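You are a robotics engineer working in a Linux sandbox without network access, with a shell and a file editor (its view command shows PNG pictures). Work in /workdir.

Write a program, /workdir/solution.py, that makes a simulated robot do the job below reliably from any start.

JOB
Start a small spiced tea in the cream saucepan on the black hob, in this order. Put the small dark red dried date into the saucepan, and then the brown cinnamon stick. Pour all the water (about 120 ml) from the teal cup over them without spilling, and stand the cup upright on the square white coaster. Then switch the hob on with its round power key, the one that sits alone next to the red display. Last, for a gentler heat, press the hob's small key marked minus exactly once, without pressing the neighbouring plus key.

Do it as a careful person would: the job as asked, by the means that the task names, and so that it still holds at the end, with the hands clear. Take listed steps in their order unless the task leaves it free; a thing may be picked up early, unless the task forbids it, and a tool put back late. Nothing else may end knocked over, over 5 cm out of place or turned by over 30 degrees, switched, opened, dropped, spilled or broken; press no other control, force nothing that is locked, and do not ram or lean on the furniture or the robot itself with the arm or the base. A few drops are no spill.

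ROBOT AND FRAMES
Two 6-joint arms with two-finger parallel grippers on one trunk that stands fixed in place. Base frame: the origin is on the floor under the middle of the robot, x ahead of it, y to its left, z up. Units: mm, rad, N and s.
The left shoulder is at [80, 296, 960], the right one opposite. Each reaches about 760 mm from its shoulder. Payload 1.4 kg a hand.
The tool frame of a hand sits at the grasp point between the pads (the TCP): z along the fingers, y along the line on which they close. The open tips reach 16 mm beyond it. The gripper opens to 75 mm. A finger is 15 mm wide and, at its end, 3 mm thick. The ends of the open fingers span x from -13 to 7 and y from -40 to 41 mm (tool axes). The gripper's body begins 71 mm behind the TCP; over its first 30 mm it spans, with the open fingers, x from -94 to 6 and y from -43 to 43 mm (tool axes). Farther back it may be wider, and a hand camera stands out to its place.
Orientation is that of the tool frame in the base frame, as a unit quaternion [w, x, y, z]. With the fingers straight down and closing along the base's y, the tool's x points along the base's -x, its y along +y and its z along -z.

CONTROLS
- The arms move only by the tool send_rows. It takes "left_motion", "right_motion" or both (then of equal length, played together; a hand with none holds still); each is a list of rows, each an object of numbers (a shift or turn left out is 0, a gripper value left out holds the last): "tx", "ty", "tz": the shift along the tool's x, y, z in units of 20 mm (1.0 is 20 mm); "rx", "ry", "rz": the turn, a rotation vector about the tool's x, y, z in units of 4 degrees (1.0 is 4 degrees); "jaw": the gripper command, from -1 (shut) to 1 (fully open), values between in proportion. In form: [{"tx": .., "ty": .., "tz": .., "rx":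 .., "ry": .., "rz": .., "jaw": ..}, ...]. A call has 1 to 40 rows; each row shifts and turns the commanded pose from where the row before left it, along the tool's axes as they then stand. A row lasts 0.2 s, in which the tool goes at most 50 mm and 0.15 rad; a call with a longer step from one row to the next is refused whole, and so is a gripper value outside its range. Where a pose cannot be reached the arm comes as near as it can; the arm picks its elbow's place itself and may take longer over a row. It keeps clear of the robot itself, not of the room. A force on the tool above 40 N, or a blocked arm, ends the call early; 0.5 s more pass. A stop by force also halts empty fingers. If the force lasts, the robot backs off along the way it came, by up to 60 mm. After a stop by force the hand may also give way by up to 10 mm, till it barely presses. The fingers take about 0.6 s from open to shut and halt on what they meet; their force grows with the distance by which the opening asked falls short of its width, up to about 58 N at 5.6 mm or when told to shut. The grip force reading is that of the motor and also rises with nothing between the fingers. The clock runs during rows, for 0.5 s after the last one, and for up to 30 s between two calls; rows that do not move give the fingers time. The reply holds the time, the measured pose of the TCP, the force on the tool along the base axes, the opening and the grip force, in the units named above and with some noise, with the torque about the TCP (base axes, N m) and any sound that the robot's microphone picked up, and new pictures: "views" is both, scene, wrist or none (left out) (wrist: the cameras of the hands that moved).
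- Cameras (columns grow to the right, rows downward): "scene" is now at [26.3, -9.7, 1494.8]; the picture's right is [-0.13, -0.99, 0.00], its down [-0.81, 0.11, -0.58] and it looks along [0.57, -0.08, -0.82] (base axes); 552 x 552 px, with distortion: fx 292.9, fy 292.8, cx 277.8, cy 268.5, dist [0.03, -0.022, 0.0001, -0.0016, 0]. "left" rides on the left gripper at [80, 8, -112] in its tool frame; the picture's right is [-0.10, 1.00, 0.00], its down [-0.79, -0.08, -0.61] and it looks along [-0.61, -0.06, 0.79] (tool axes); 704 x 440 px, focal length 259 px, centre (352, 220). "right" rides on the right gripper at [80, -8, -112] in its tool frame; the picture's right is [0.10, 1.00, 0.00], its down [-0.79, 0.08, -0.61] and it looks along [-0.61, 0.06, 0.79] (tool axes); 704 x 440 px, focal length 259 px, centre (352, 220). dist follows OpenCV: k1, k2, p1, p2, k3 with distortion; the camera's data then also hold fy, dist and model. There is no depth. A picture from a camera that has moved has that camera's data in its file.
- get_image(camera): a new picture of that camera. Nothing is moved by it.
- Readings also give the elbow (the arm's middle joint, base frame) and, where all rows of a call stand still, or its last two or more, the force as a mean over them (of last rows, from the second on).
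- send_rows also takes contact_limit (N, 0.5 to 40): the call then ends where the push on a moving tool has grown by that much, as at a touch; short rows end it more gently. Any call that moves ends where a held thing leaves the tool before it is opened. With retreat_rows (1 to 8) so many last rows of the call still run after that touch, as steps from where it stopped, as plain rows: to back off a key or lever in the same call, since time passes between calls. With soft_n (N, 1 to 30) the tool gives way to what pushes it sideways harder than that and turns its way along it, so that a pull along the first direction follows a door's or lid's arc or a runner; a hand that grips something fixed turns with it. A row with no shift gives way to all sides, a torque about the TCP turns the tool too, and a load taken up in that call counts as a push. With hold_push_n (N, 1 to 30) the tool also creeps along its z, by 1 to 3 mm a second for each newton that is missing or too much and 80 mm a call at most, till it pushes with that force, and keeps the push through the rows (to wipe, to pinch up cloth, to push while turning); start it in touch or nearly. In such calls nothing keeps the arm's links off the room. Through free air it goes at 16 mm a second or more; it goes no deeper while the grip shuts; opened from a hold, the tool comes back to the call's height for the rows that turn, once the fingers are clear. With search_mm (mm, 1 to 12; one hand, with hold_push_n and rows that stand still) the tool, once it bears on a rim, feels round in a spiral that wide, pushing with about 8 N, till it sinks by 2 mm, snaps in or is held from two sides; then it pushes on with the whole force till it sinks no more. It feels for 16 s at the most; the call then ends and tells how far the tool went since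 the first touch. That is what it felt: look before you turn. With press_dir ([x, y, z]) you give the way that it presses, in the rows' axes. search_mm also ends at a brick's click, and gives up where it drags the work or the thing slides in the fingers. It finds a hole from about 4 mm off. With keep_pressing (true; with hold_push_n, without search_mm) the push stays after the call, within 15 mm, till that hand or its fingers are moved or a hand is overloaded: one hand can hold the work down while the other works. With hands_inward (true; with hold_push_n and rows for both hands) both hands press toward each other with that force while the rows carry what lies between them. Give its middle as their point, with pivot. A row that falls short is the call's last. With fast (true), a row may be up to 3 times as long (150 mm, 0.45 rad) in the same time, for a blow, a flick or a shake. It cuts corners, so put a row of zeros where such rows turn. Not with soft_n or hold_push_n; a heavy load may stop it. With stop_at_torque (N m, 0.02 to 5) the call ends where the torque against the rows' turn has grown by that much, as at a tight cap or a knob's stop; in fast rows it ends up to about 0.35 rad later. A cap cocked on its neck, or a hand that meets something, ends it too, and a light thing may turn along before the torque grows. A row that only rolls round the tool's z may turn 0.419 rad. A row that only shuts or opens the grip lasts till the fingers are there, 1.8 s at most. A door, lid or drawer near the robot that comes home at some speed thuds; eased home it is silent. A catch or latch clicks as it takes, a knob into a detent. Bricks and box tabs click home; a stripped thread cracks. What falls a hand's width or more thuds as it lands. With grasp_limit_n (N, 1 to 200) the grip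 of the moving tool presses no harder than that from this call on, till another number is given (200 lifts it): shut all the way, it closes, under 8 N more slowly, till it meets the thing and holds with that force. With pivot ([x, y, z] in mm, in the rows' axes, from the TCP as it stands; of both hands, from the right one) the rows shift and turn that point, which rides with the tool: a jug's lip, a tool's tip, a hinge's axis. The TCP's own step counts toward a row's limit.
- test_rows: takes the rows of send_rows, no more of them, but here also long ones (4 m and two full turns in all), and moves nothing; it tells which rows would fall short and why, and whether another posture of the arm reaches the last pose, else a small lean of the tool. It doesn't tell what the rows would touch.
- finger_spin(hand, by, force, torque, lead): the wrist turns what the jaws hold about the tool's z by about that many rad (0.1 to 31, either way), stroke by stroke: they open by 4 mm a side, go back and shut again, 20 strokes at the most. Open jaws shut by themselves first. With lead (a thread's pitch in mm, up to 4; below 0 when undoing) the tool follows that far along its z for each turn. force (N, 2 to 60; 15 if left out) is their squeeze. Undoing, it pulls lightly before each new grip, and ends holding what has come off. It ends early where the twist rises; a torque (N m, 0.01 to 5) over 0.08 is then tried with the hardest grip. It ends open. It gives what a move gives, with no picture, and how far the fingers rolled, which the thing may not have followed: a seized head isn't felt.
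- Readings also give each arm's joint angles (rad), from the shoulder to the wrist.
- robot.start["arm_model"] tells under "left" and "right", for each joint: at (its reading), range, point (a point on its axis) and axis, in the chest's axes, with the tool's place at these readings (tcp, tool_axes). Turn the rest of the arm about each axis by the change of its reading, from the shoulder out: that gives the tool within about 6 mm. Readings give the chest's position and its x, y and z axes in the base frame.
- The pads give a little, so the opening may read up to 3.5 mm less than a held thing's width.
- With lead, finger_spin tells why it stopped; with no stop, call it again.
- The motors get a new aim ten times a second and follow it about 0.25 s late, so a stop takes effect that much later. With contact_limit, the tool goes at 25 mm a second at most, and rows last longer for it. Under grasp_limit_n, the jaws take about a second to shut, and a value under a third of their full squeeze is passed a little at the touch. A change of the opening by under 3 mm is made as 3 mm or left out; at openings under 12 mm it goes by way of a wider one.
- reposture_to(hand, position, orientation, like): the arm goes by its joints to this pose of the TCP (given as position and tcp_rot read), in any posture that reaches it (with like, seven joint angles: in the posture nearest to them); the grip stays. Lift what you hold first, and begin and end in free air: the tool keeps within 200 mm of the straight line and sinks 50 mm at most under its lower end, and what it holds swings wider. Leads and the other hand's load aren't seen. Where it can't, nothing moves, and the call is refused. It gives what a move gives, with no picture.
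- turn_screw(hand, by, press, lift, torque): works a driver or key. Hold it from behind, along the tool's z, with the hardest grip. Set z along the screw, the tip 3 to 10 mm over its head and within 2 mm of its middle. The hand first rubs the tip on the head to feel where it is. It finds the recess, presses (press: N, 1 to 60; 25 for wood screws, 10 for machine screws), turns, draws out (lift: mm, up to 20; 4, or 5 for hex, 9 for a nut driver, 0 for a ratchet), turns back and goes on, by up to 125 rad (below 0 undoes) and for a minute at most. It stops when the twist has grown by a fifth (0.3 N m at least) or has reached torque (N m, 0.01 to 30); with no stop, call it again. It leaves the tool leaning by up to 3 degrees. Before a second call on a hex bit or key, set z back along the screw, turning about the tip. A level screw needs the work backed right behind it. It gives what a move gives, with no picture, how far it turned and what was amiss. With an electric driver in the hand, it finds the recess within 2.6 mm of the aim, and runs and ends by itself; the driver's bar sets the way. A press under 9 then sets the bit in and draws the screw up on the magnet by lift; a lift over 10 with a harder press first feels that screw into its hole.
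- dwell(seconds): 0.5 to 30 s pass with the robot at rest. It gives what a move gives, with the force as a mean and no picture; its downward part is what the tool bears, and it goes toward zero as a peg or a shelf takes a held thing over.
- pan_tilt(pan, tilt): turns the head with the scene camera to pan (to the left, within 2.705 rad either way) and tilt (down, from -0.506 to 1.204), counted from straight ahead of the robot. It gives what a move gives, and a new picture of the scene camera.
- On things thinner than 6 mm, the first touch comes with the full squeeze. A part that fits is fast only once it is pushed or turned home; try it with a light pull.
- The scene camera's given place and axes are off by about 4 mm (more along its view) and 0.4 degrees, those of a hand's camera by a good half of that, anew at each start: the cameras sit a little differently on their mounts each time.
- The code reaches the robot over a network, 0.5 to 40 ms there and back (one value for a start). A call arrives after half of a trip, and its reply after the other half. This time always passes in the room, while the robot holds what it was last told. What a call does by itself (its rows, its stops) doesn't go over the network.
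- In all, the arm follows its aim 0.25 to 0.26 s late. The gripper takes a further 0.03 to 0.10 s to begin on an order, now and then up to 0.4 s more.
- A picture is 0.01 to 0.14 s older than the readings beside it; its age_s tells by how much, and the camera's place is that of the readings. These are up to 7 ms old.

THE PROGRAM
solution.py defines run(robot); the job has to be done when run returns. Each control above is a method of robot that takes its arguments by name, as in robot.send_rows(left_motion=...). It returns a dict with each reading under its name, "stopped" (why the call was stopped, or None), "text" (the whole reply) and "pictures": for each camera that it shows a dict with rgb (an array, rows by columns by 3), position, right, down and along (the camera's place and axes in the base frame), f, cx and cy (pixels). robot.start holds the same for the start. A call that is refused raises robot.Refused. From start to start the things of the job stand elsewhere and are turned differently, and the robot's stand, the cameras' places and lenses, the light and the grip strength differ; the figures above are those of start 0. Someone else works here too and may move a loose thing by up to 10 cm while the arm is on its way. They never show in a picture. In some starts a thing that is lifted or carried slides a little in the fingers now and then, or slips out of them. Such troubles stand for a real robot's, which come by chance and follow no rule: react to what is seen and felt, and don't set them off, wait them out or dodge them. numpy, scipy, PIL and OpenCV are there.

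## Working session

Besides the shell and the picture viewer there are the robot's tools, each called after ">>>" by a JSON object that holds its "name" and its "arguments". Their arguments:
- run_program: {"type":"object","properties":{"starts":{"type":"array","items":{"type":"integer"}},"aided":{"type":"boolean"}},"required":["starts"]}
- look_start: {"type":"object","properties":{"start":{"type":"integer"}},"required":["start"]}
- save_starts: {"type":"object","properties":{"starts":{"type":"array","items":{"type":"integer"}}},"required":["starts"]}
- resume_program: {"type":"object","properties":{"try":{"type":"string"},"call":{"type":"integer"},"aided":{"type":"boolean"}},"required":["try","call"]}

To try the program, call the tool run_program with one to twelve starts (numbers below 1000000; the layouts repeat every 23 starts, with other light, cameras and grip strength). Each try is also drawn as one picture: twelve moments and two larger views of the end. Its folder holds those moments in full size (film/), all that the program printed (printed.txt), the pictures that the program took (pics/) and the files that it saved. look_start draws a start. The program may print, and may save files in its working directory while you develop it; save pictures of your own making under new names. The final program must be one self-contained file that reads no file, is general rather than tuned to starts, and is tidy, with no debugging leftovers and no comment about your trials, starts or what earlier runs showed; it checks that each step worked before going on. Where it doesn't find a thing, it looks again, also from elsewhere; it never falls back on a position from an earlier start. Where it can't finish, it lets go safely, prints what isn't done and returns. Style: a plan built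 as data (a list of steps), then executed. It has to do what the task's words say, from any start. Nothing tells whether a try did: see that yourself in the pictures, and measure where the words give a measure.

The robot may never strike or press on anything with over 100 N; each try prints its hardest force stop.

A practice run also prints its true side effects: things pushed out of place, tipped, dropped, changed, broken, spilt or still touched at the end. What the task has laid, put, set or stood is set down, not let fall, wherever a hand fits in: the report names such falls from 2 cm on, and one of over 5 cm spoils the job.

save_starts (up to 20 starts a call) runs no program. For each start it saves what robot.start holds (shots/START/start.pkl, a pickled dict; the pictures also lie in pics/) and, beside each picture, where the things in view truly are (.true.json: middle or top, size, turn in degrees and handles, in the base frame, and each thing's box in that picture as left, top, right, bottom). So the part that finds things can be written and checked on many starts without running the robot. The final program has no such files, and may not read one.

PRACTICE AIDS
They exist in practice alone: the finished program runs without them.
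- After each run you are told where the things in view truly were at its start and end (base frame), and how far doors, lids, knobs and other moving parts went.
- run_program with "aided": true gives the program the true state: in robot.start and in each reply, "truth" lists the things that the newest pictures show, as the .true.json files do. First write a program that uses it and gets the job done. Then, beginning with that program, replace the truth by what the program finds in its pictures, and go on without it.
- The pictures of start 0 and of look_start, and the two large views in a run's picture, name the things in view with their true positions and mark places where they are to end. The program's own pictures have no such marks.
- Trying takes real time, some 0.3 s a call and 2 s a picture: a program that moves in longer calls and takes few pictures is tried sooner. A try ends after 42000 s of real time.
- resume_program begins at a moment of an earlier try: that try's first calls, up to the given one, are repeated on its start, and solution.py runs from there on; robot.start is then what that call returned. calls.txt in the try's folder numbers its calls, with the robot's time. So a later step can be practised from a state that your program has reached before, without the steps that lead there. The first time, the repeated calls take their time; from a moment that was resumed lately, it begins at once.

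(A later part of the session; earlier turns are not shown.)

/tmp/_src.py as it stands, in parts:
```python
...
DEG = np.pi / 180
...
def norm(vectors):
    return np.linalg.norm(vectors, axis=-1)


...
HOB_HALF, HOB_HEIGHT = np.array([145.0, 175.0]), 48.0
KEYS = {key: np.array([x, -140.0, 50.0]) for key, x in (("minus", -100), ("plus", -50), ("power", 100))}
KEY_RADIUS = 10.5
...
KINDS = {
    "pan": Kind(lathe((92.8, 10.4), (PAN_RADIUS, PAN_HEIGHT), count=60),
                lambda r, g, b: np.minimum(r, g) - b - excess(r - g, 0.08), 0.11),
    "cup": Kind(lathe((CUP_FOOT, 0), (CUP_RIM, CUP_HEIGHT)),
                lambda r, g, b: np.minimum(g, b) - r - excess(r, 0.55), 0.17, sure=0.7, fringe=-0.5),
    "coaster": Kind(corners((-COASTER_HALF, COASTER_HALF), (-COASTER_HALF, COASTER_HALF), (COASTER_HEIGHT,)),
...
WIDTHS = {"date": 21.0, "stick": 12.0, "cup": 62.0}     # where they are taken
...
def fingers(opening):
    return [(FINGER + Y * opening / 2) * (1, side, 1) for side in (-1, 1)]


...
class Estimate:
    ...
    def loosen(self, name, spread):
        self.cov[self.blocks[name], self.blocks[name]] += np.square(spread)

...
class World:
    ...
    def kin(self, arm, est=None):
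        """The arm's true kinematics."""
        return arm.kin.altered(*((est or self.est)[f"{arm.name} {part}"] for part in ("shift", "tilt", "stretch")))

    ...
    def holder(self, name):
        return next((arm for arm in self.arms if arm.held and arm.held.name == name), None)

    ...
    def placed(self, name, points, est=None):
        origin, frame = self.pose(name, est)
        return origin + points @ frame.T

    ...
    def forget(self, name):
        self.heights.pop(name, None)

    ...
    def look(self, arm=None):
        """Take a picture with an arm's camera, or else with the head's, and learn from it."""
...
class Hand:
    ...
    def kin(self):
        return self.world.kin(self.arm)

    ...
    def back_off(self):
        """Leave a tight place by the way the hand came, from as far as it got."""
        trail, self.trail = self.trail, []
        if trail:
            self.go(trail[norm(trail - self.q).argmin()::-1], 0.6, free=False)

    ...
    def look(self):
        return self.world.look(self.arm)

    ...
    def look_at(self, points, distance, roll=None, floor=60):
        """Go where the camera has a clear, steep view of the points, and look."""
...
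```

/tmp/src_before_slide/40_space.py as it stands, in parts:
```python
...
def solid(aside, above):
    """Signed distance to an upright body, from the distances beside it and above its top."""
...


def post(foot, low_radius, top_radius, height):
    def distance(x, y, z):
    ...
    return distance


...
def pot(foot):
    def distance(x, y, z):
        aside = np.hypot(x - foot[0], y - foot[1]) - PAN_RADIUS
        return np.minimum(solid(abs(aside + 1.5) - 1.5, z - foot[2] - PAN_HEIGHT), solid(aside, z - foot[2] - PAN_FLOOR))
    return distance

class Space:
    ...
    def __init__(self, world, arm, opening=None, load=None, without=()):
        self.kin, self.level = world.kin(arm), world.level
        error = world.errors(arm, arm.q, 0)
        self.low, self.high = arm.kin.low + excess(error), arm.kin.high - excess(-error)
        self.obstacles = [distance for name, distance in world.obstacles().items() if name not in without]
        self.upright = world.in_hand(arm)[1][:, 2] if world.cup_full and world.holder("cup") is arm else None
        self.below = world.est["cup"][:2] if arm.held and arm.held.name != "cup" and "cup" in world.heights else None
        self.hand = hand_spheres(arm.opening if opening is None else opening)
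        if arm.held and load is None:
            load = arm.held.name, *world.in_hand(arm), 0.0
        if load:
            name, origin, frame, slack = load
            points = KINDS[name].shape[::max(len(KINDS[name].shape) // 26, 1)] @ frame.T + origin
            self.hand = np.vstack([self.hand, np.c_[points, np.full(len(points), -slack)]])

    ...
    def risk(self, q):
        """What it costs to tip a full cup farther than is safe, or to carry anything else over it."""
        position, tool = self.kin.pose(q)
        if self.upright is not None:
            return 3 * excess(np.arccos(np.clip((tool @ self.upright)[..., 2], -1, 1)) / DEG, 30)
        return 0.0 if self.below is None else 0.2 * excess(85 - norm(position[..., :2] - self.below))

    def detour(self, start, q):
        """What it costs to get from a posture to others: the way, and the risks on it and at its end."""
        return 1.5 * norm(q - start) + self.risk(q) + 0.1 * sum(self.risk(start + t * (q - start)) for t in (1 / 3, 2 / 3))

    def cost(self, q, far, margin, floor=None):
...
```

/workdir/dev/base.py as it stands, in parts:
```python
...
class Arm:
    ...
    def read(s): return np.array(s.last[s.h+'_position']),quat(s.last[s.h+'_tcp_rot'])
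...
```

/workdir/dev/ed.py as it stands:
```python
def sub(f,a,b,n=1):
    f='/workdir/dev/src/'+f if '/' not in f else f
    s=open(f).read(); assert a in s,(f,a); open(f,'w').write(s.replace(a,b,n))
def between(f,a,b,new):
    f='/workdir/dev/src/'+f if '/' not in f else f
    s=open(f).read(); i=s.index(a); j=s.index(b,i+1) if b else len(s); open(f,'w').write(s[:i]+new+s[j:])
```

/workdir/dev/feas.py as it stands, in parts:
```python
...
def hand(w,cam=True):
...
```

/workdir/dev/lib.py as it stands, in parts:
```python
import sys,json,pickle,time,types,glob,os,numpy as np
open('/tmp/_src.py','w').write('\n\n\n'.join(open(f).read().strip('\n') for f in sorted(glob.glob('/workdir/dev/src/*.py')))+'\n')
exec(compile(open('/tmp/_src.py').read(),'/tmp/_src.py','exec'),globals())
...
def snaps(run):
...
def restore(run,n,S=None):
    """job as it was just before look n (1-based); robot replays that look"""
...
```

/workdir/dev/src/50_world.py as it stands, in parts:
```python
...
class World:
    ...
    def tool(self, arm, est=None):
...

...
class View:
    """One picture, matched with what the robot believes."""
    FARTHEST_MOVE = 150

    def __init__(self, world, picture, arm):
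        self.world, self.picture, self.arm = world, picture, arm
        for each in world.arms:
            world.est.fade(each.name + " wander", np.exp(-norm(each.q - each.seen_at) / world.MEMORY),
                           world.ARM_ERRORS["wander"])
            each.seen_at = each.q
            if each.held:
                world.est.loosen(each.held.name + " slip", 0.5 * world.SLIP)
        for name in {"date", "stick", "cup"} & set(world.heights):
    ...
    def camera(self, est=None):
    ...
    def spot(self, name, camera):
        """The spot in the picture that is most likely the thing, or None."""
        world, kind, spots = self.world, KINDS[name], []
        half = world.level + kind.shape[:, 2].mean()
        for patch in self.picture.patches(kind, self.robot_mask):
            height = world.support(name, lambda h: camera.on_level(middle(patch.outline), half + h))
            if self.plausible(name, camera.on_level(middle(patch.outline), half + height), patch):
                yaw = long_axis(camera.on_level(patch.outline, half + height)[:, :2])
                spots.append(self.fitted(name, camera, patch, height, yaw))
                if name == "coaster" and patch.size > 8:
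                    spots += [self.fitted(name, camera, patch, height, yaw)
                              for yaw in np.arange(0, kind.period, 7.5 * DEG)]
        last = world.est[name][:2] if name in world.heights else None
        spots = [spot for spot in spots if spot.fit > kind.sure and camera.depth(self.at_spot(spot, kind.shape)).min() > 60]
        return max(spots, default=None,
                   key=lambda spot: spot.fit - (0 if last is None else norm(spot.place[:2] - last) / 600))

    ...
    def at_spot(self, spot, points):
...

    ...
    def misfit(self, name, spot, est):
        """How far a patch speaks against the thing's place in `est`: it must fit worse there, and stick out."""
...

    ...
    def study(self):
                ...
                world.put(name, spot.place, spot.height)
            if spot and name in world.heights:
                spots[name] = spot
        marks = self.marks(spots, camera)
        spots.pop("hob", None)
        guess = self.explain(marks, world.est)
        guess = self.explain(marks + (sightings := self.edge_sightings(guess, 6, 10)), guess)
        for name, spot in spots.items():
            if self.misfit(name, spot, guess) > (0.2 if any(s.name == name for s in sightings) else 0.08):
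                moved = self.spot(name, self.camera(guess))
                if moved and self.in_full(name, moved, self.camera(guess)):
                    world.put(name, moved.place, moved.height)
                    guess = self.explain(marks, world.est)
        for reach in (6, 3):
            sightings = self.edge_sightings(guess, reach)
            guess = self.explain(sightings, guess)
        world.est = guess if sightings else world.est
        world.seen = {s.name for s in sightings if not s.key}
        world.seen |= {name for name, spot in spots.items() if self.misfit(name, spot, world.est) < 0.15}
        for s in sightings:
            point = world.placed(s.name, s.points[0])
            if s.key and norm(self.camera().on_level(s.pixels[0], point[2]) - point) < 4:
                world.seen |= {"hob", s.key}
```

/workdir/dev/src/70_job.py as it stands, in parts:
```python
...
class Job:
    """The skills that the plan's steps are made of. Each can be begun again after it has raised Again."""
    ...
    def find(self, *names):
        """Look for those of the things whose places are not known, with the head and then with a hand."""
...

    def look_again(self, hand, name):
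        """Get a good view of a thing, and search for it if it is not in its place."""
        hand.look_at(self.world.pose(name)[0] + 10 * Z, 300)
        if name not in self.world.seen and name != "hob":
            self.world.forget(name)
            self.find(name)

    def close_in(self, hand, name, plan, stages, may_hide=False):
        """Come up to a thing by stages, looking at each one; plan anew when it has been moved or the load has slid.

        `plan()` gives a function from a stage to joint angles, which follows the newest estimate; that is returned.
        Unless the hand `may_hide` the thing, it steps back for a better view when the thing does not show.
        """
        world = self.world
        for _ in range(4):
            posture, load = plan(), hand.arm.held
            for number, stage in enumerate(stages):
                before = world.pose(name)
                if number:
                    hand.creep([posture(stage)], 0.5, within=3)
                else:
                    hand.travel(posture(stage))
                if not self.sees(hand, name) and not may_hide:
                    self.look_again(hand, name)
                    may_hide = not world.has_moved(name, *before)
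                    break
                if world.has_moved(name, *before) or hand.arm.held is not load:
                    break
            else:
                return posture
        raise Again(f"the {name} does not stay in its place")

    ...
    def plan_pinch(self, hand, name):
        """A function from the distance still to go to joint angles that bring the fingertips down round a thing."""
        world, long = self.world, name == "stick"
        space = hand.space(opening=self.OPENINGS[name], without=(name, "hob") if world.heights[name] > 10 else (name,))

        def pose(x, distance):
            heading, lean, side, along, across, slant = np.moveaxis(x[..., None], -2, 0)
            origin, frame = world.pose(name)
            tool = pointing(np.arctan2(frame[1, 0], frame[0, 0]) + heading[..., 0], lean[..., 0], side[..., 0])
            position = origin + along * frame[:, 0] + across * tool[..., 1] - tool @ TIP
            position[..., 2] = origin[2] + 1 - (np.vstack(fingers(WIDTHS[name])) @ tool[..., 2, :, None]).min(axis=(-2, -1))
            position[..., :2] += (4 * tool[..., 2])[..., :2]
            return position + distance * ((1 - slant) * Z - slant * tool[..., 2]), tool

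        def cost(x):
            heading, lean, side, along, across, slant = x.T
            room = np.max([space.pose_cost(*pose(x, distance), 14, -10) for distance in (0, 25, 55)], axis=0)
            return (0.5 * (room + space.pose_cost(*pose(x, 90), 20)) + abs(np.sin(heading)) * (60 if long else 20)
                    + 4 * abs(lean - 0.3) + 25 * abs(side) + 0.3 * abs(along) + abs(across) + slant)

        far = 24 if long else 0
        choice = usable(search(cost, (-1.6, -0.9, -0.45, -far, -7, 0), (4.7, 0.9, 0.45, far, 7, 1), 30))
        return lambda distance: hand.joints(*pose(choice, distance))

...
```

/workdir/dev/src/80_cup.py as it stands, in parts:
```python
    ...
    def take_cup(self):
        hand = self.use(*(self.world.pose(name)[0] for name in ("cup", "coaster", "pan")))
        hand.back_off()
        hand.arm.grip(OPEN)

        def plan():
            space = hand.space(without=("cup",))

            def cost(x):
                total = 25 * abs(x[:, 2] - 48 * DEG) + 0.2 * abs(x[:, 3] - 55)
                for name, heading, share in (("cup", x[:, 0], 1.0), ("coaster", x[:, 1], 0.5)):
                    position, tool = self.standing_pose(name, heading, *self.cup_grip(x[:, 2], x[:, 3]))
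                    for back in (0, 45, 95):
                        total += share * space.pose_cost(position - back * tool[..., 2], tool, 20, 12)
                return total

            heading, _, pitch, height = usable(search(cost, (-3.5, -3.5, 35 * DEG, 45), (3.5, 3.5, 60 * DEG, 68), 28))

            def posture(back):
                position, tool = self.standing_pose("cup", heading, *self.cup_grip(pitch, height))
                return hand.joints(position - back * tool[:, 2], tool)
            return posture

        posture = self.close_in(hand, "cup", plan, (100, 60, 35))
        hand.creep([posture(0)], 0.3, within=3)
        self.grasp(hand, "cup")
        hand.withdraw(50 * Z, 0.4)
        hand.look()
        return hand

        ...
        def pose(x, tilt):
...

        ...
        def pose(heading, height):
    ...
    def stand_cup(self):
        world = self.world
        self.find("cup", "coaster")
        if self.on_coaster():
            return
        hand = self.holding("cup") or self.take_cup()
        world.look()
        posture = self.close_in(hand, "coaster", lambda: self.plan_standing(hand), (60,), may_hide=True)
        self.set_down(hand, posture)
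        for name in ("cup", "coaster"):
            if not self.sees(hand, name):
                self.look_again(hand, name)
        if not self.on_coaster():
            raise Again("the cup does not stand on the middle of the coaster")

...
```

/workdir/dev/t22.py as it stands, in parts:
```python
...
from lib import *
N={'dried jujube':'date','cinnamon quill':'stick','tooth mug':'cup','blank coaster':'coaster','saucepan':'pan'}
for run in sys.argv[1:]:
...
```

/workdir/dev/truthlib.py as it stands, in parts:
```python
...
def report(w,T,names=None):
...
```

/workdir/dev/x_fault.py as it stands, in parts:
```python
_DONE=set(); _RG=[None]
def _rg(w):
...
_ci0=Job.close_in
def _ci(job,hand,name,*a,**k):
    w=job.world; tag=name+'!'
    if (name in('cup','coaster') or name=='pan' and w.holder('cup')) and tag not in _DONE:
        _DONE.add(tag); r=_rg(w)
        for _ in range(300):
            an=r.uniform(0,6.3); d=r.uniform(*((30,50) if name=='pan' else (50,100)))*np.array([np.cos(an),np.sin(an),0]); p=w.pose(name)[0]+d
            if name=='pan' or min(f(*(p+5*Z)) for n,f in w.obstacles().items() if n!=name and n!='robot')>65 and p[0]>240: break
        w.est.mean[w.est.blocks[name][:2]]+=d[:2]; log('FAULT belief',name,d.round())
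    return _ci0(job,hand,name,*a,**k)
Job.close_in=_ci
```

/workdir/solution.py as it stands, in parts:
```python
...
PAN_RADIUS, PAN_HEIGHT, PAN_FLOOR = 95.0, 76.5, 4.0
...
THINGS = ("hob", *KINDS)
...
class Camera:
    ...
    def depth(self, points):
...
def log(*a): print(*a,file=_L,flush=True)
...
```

View /workdir/view/m.jpg

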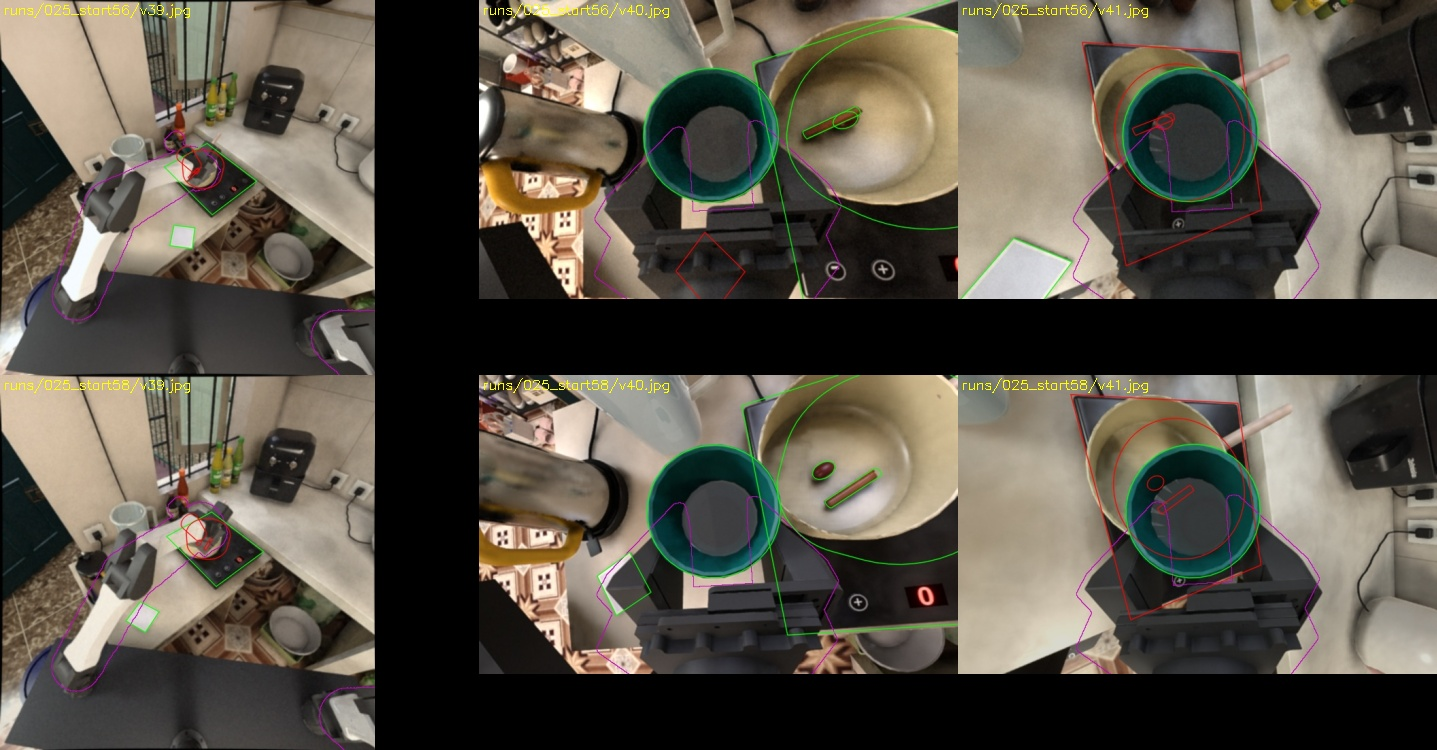

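```bash
cd /workdir; cat > /tmp/e.py <<'P'
import sys; sys.path.insert(0,'/workdir/dev')
from ed import *
between('70_job.py','    def look_again(self, hand, name):','    def close_in(','''    def look_again(self, hand, name):
        """Get a good view of the whole of a thing, and search for it if it is not about in its place."""
        world, shape = self.world, KINDS[name].shape
        top = shape[shape[:, 2] > shape[:, 2].max() - 0.1]
        hand.back_off()
        world.est.loosen(name, (20, 20, 5 * DEG))
        hand.look_at(world.placed(name, top[::max(len(top) // 4, 1)]), 300)
        if name not in world.seen:
            world.forget(name)
            self.find(name)

''')
sub('70_job.py','''        space = hand.space(opening=self.OPENINGS[name], without=(name, "hob") if world.heights[name] > 10 else (name,))
''','''        on_hob = world.heights[name] == HOB_HEIGHT
        space = hand.space(opening=self.OPENINGS[name], without=(name, "hob") if on_hob else (name,))
        if on_hob:
            space.obstacles += [post(world.placed("hob", key - 2 * Z), KEY_RADIUS, KEY_RADIUS, 2) for key in KEYS.values()]
''')
sub('80_cup.py','''        world.look()
        posture = self.close_in(hand, "coaster"''','''        self.look_again(hand, "coaster")
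        posture = self.close_in(hand, "coaster"''')
sub('40_space.py','if world.cup_full and world.holder("cup") is arm else None','if world.holder("cup") is arm else None')
sub('40_space.py','What it costs to tip a full cup farther','What it costs to tip the cup farther')
sub('70_job.py','''        hand.back_off()
        world.est.loosen(name, (20''','''        world.est.loosen(name, (20''')
P
python3 /tmp/e.py; cd dev; python3 - <<'P'
from lib import *
for run,n in (('025_start56',40),('025_start58',40),('025_start54',37)):
    job=restore(run,n); w=job.world; w.est.loosen('pan',(20,20,0.1)); w.look(job.arm); print(report(w,job.truth,['pan']) if 'saucepan' in job.truth else w.est['pan'],w.seen)
for run,n in (('025_start56',24),('025_start58',25),('025_start58',12)):
    job=restore(run,n); w=job.world; name='stick' if n>20 else 'date'; h=job.hands[0]
    f=job.plan_pinch(h,name); p,R=h.kin.pose(f(0)); o,F=w.pose('hob')
    tips=np.concatenate([np.vstack([x[:4] for x in fingers(op)]) for op in (job.OPENINGS[name],WIDTHS[name])])@R.T+p
    print(run,name,((w.pose(name)[0]-o)@F).round(),{k:norm(((tips-o)@F-v)[:,:2]).min().round() for k,v in KEYS.items()})
P
```

```text
z-6.3 pan 1,-28 {'hob', 'pan', 'date', 'stick', 'plus', 'cup'}
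z+1.2 pan -1,-32 {'hob', 'pan', 'coaster', 'date', 'stick', 'plus', 'cup'}
z-1.8 pan? -4,-42 {'hob', 'coaster', 'date', 'power', 'stick', 'plus', 'cup'}
025_start56 stick [-124. -121.   48.] {'minus': np.float64(11.0), 'plus': np.float64(55.0), 'power': np.float64(203.0)}
025_start58 stick [-107. -109.   48.] {'minus': np.float64(31.0), 'plus': np.float64(40.0), 'power': np.float64(176.0)}
025_start58 date [ -63. -105.   48.] {'minus': np.float64(46.0), 'plus': np.float64(18.0), 'power': np.float64(140.0)}
```

```bash
cd /workdir; cat > /tmp/e.py <<'P'
import sys; sys.path.insert(0,'/workdir/dev')
from ed import *
sub('50_world.py','self.misfit(name, spot, world.est) < 0.15}','self.misfit(name, spot, world.est) < self.MISFIT}')
sub('50_world.py','> (0.2 if any(s.name == name for s in sightings) else 0.08):','> (0.2 if any(s.name == name for s in sightings) else self.MISFIT):')
sub('50_world.py','''    FARTHEST_MOVE = 150
''','''    FARTHEST_MOVE = 150
    MISFIT = 0.08       # the most by which a patch may speak against a place that no edges bear out
''')
P
python3 /tmp/e.py; cd dev; python3 - <<'P'
from lib import *
for run,n in (('025_start56',40),('025_start58',40)):
    job=restore(run,n); w=job.world; w.est.loosen('pan',(20,20,0.1)); w.look(job.arm); print('pan' in w.seen)
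import re
for run in ('024_start42','024_start47','024_start53','020_start40','020_start62'):
    S=snaps(run); L=[l for l in open(f'/workdir/runs/{run}/log.txt') if l.startswith('LOOK')]; out=[]
    for n in range(3,len(S)+1):
        job=restore(run,n,S); w=job.world; w.look(job.arm)
        was={m for m in re.findall(r' (dat|sti|cup|coa|pan|hob) -?\d',L[n-1])}; now={x[:3] for x in w.seen if x in THINGS and not w.holder(x)}
        if was-now: out.append((n,was-now))
    print(run,out)
P
cd ..; awk 'length>120{print FILENAME":"FNR": "length}' dev/src/*.py; python3 -m pyflakes solution.py 2>&1 | head -3
```

```text
False
False
024_start42 []
024_start47 []
024_start53 []
020_start40 []
020_start62 []
dev/src/40_space.py:90: 121
dev/src/40_space.py:140: 123
dev/src/50_world.py:277: 124
dev/src/70_job.py:176: 123
dev/src/70_job.py:183: 124
python3.13: No module named pyflakes
```

```bash
cd /workdir; cat > /tmp/e.py <<'P'
import sys; sys.path.insert(0,'/workdir/dev')
from ed import *
sub('40_space.py','''        return np.minimum(solid(abs(aside + 1.5) - 1.5, z - foot[2] - PAN_HEIGHT), solid(aside, z - foot[2] - PAN_FLOOR))
''','''        wall = solid(abs(aside + 1.5) - 1.5, z - foot[2] - PAN_HEIGHT)
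        return np.minimum(wall, solid(aside, z - foot[2] - PAN_FLOOR))
''')
sub('40_space.py','''        return 1.5 * norm(q - start) + self.risk(q) + 0.1 * sum(self.risk(start + t * (q - start)) for t in (1 / 3, 2 / 3))
''','''        on_the_way = sum(self.risk(start + part * (q - start)) for part in (1 / 3, 2 / 3))
        return 1.5 * norm(q - start) + self.risk(q) + 0.1 * on_the_way
''')
sub('50_world.py','''        spots = [spot for spot in spots if spot.fit > kind.sure and camera.depth(self.at_spot(spot, kind.shape)).min() > 60]
''','''        spots = [spot for spot in spots
                 if spot.fit > kind.sure and camera.depth(self.at_spot(spot, kind.shape)).min() > 60]
''')
sub('70_job.py','''            space.obstacles += [post(world.placed("hob", key - 2 * Z), KEY_RADIUS, KEY_RADIUS, 2) for key in KEYS.values()]
''','''            space.obstacles += [post(world.placed("hob", key - 2 * Z), KEY_RADIUS, KEY_RADIUS, 2)
                                for key in KEYS.values()]
''')
sub('70_job.py','''            position[..., 2] = origin[2] + 1 - (np.vstack(fingers(WIDTHS[name])) @ tool[..., 2, :, None]).min(axis=(-2, -1))
''','''            lowest = (np.vstack(fingers(WIDTHS[name])) @ tool[..., 2, :, None]).min(axis=(-2, -1))
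            position[..., 2] = origin[2] + 1 - lowest
''')
P
python3 /tmp/e.py; dev/build.sh; python3 - <<'P'
import ast,re,collections
s=open('/workdir/solution.py').read(); t=ast.parse(s)
c=collections.Counter(re.findall(r'[A-Za-z_]\w*',s))
names=set()
for n in ast.walk(t):
    if isinstance(n,(ast.FunctionDef,ast.ClassDef)): names.add(n.name)
    elif isinstance(n,ast.Name) and isinstance(n.ctx,ast.Store): names.add(n.id)
    elif isinstance(n,ast.Attribute) and isinstance(n.ctx,ast.Store): names.add(n.attr)
    elif isinstance(n,ast.alias): names.add(n.asname or n.name)
    elif isinstance(n,ast.arg): names.add(n.arg)
print([n for n in names if c[n]<2], max(map(len,s.split('\n'))))
for f in ast.walk(t):
    if isinstance(f,ast.FunctionDef):
        st={n.id for n in ast.walk(f) if isinstance(n,ast.Name) and isinstance(n.ctx,ast.Store)}; ld={n.id for n in ast.walk(f) if isinstance(n,ast.Name) and isinstance(n.ctx,ast.Load)}
        if st-ld-{'_'}: print(f.name,st-ld)
P
sed -i 's/^_DONE=set()/_DONE={"date","stick"}/' dev/x_fault.py; python3 - <<'P'
import sys; sys.path.insert(0,'/workdir/dev')
from ed import *
f='/workdir/dev/x_fault.py'
s=open(f).read()
s=s.replace("if (name in('cup','coaster') or name=='pan' and w.holder('cup')) and tag not in _DONE:","if name=='pan' and w.holder('cup'): _shift(w,name)\n    return _ci0(job,hand,name,*a,**k)\n_la0=Job.look_again\ndef _la(job,hand,name):\n    if name=='coaster': _shift(job.world,name)\n    return _la0(job,hand,name)\nJob.look_again=_la\ndef _shift(w,name):\n    tag=name+'!'\n    if tag not in _DONE:")
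s=s.replace("d.round())\n    return _ci0(job,hand,name,*a,**k)","d.round())").replace("(30,50)","(20,45)")
open(f,'w').write(s)
P
dev/build.sh dev dev/x_fault.py; tail -22 solution.py
```

```text
1826 solution.py
['__contains__', 'run', '__getitem__'] 120
patches {'_', 'count'}
stand_cup {'world'}
1933 solution.py
        a.grip(35); a.grip(0,14); h.check_hold()
    return _travel0(h,goal,margin)
Hand.travel=_travel
_ci0=Job.close_in
def _ci(job,hand,name,*a,**k):
    w=job.world; tag=name+'!'
    if name=='pan' and w.holder('cup'): _shift(w,name)
    return _ci0(job,hand,name,*a,**k)
_la0=Job.look_again
def _la(job,hand,name):
    if name=='coaster': _shift(job.world,name)
    return _la0(job,hand,name)
Job.look_again=_la
def _shift(w,name):
    tag=name+'!'
    if tag not in _DONE:
        _DONE.add(tag); r=_rg(w)
        for _ in range(300):
            an=r.uniform(0,6.3); d=r.uniform(*((20,45) if name=='pan' else (50,100)))*np.array([np.cos(an),np.sin(an),0]); p=w.pose(name)[0]+d
            if name=='pan' or min(f(*(p+5*Z)) for n,f in w.obstacles().items() if n!=name and n!='robot')>65 and p[0]>240: break
        w.est.mean[w.est.blocks[name][:2]]+=d[:2]; log('FAULT belief',name,d.round())
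Job.close_in=_ci
```

>>> {"name": "run_program", "arguments": {"starts": [59,60,63], "aided": true}}

```text
start 59: the program ran to its end; ended at 308 s after 139 calls; force stops 0; side effects: none; picture: runs/026_start59/film.png
truly, at the start (base frame, mm): dried jujube middle [409.0, 51.0, 749.0], turned -38.0 degrees; saucepan middle [726.0, 3.0, 832.0], turned -25.0 degrees; cinnamon quill middle [491.0, 123.0, 746.0], turned 45.0 degrees; tooth mug middle [561.0, 194.0, 790.0], turned -144.0 degrees; blank coaster middle [303.0, 224.0, 742.0], turned 64.0 degrees; hob power key middle [636.0, -198.0, 788.0], slid to -0.0 (shut 0.0, open 2.0); hob minus key middle [495.0, -57.0, 788.0], slid to -0.0 (shut 0.0, open 2.0); hob plus key middle [530.0, -92.0, 788.0], slid to -0.0 (shut 0.0, open 2.0); kettle switch middle [339.0, 294.0, 778.0], turned to 0.0 degrees (shut 0.0, open 14.0); electric kettle middle [378.0, 360.0, 848.0], turned -120.0 degrees; kettle lid middle [390.0, 381.0, 944.0], turned to -0.0 degrees (shut 0.0, open 82.0); kettle base middle [392.0, 385.0, 751.0], turned -120.0 degrees; water jug middle [635.0, 298.0, 860.0], turned -45.0 degrees; chopstick middle [385.0, 223.0, 607.0], turned 45.0 degrees; chopstick middle [400.0, 209.0, 607.0], turned 45.0 degrees; chopstick middle [371.0, 237.0, 607.0], turned 45.0 degrees
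truly, at the end (base frame, mm): saucepan middle [726.0, 3.0, 832.0], turned -25.0 degrees; tooth mug middle [304.0, 225.0, 794.0], turned -108.0 degrees; blank coaster middle [303.0, 224.0, 742.0], turned 64.0 degrees; hob minus key middle [495.0, -57.0, 788.0], slid to -0.0 (shut 0.0, open 2.0); hob plus key middle [530.0, -92.0, 788.0], slid to -0.0 (shut 0.0, open 2.0); kettle lid middle [390.0, 381.0, 944.0], turned to -0.0 degrees (shut 0.0, open 82.0); electric kettle middle [378.0, 360.0, 848.0], turned -120.0 degrees
truly, parts that move: hob power key slides from 0 (shut) to 2 (open) mm: -0 at the start, -0 to -0 on the way, -0 at the end; hob minus key slides from 0 (shut) to 2 (open) mm: -0 at the start, -0 to -0 on the way, -0 at the end; hob plus key slides from 0 (shut) to 2 (open) mm: -0 at the start, -0 to -0 on the way, -0 at the end; kettle switch turns from 0 (shut) to 14 (open) degrees: 0 at the start, 0 to 0 on the way, 0 at the end; kettle lid turns from 0 (shut) to 82 (open) degrees: -0 at the start, -0 to -0 on the way, -0 at the end; kitchen desk cutlery tray slides from 0 (shut) to 257 (open) mm: -0 at the start, -0 to -0 on the way, -0 at the end; air fryer timer dial turns from 0 (shut) to 270 (open) degrees: 0 at the start, 0 to 0 on the way, 0 at the end; air fryer temperature dial turns from 0 (shut) to 270 (open) degrees: 0 at the start, 0 to 0 on the way, 0 at the end
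The tea is started.
cpu 56 s, looks 45

start 60: the program ran to its end; ended at 260 s after 129 calls; force stops 0; side effects: cinnamon does not stay where it was left; picture: runs/026_start60/film.png
truly, at the start (base frame, mm): dried jujube middle [465.0, 70.0, 749.0], turned -16.0 degrees; saucepan middle [726.0, 3.0, 832.0], turned -25.0 degrees; cinnamon quill middle [373.0, 25.0, 746.0], turned -143.0 degrees; tooth mug middle [515.0, 187.0, 790.0], turned -44.0 degrees; blank coaster middle [327.0, 192.0, 742.0], turned 138.0 degrees; hob power key middle [636.0, -198.0, 788.0], slid to -0.0 (shut 0.0, open 2.0); hob minus key middle [495.0, -57.0, 788.0], slid to -0.0 (shut 0.0, open 2.0); hob plus key middle [530.0, -92.0, 788.0], slid to -0.0 (shut 0.0, open 2.0); kettle switch middle [339.0, 294.0, 778.0], turned to 0.0 degrees (shut 0.0, open 14.0); electric kettle middle [378.0, 360.0, 848.0], turned -120.0 degrees; kettle lid middle [390.0, 381.0, 944.0], turned to -0.0 degrees (shut 0.0, open 82.0); kettle base middle [392.0, 385.0, 751.0], turned -120.0 degrees; water jug middle [635.0, 298.0, 860.0], turned -45.0 degrees; chopstick middle [400.0, 209.0, 607.0], turned 45.0 degrees; chopstick middle [414.0, 194.0, 607.0], turned 45.0 degrees; chopstick middle [428.0, 180.0, 607.0], turned 45.0 degrees
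truly, at the end (base frame, mm): saucepan middle [726.0, 3.0, 832.0], turned -25.0 degrees; tooth mug middle [329.0, 192.0, 794.0], turned -24.0 degrees; blank coaster middle [327.0, 192.0, 742.0], turned 138.0 degrees; hob power key middle [636.0, -198.0, 788.0], slid to -0.0 (shut 0.0, open 2.0); hob minus key middle [495.0, -57.0, 788.0], slid to -0.0 (shut 0.0, open 2.0); hob plus key middle [530.0, -92.0, 788.0], slid to -0.0 (shut 0.0, open 2.0); kettle lid middle [390.0, 381.0, 944.0], turned to -0.0 degrees (shut 0.0, open 82.0); electric kettle middle [378.0, 360.0, 848.0], turned -120.0 degrees
truly, parts that move: hob power key slides from 0 (shut) to 2 (open) mm: -0 at the start, -0 to -0 on the way, -0 at the end; hob minus key slides from 0 (shut) to 2 (open) mm: -0 at the start, -0 to -0 on the way, -0 at the end; hob plus key slides from 0 (shut) to 2 (open) mm: -0 at the start, -0 to -0 on the way, -0 at the end; kettle switch turns from 0 (shut) to 14 (open) degrees: 0 at the start, 0 to 0 on the way, 0 at the end; kettle lid turns from 0 (shut) to 82 (open) degrees: -0 at the start, -0 to -0 on the way, -0 at the end; kitchen desk cutlery tray slides from 0 (shut) to 257 (open) mm: -0 at the start, -0 to -0 on the way, -0 at the end; air fryer temperature dial turns from 0 (shut) to 270 (open) degrees: 0 at the start, 0 to 0 on the way, 0 at the end; air fryer timer dial turns from 0 (shut) to 270 (open) degrees: 0 at the start, 0 to 0 on the way, 0 at the end
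The tea is started.
cpu 40 s, looks 43

start 63: the program ran to its end; ended at 296 s after 141 calls; force stops 0; side effects: none; picture: runs/026_start63/film.png
truly, at the start (base frame, mm): dried jujube middle [361.0, -256.0, 749.0], turned -97.0 degrees; saucepan middle [466.0, -461.0, 832.0], turned -70.0 degrees; cinnamon quill middle [234.0, -116.0, 746.0], turned 121.0 degrees; tooth mug middle [378.0, -159.0, 790.0], turned -58.0 degrees; blank coaster middle [230.0, -10.0, 742.0], turned 4.0 degrees; hob minus key middle [260.0, -340.0, 788.0], slid to -0.0 (shut 0.0, open 2.0); hob plus key middle [260.0, -390.0, 788.0], slid to -0.0 (shut 0.0, open 2.0); induction hob middle [400.0, -440.0, 764.0], turned -90.0 degrees; water jug middle [610.0, -189.0, 860.0], turned -90.0 degrees; electric kettle middle [471.0, 37.0, 848.0], turned -165.0 degrees; kettle lid middle [495.0, 43.0, 944.0], turned to -0.0 degrees (shut 0.0, open 82.0); kettle switch middle [398.0, 18.0, 778.0], turned to 0.0 degrees (shut 0.0, open 14.0); kettle base middle [500.0, 45.0, 751.0], turned -165.0 degrees; soy sauce bottle middle [700.0, -420.0, 825.0], turned -90.0 degrees; induction hob cord middle [709.0, -220.0, 1014.0]; fish sauce bottle middle [700.0, -490.0, 870.0], turned -90.0 degrees
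truly, at the end (base frame, mm): saucepan middle [466.0, -461.0, 832.0], turned -70.0 degrees; cinnamon quill middle [428.0, -356.0, 807.0], turned 9.0 degrees; tooth mug middle [229.0, -9.0, 794.0], turned 130.0 degrees; blank coaster middle [230.0, -10.0, 742.0], turned 4.0 degrees; hob power key middle [260.0, -540.0, 788.0], slid to -0.0 (shut 0.0, open 2.0); hob minus key middle [260.0, -340.0, 788.0], slid to -0.0 (shut 0.0, open 2.0); hob plus key middle [260.0, -390.0, 788.0], slid to -0.0 (shut 0.0, open 2.0); air fryer timer dial middle [391.0, -894.0, 1020.0], turned to 0.0 degrees (shut 0.0, open 270.0); induction hob middle [400.0, -440.0, 764.0], turned -90.0 degrees
truly, parts that move: hob minus key slides from 0 (shut) to 2 (open) mm: -0 at the start, -0 to -0 on the way, -0 at the end; hob plus key slides from 0 (shut) to 2 (open) mm: -0 at the start, -0 to -0 on the way, -0 at the end; kettle lid turns from 0 (shut) to 82 (open) degrees: -0 at the start, -0 to -0 on the way, -0 at the end; kettle switch turns from 0 (shut) to 14 (open) degrees: 0 at the start, 0 to 0 on the way, 0 at the end; air fryer timer dial turns from 0 (shut) to 270 (open) degrees: 0 at the start, 0 to 0 on the way, 0 at the end; hob power key slides from 0 (shut) to 2 (open) mm: -0 at the start, -0 to -0 on the way, -0 at the end; air fryer temperature dial turns from 0 (shut) to 270 (open) degrees: 0 at the start, 0 to 0 on the way, 0 at the end; kitchen desk cutlery tray slides from 0 (shut) to 257 (open) mm: -0 at the start, -0 to -0 on the way, -0 at the end
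Trying again to put the cinnamon stick into the saucepan: the right arm was stopped: stopped in row 2 (right hand): the arm was blocked; the commanded pose is now the measured one.
The tea is started.
cpu 53 s, looks 48
```

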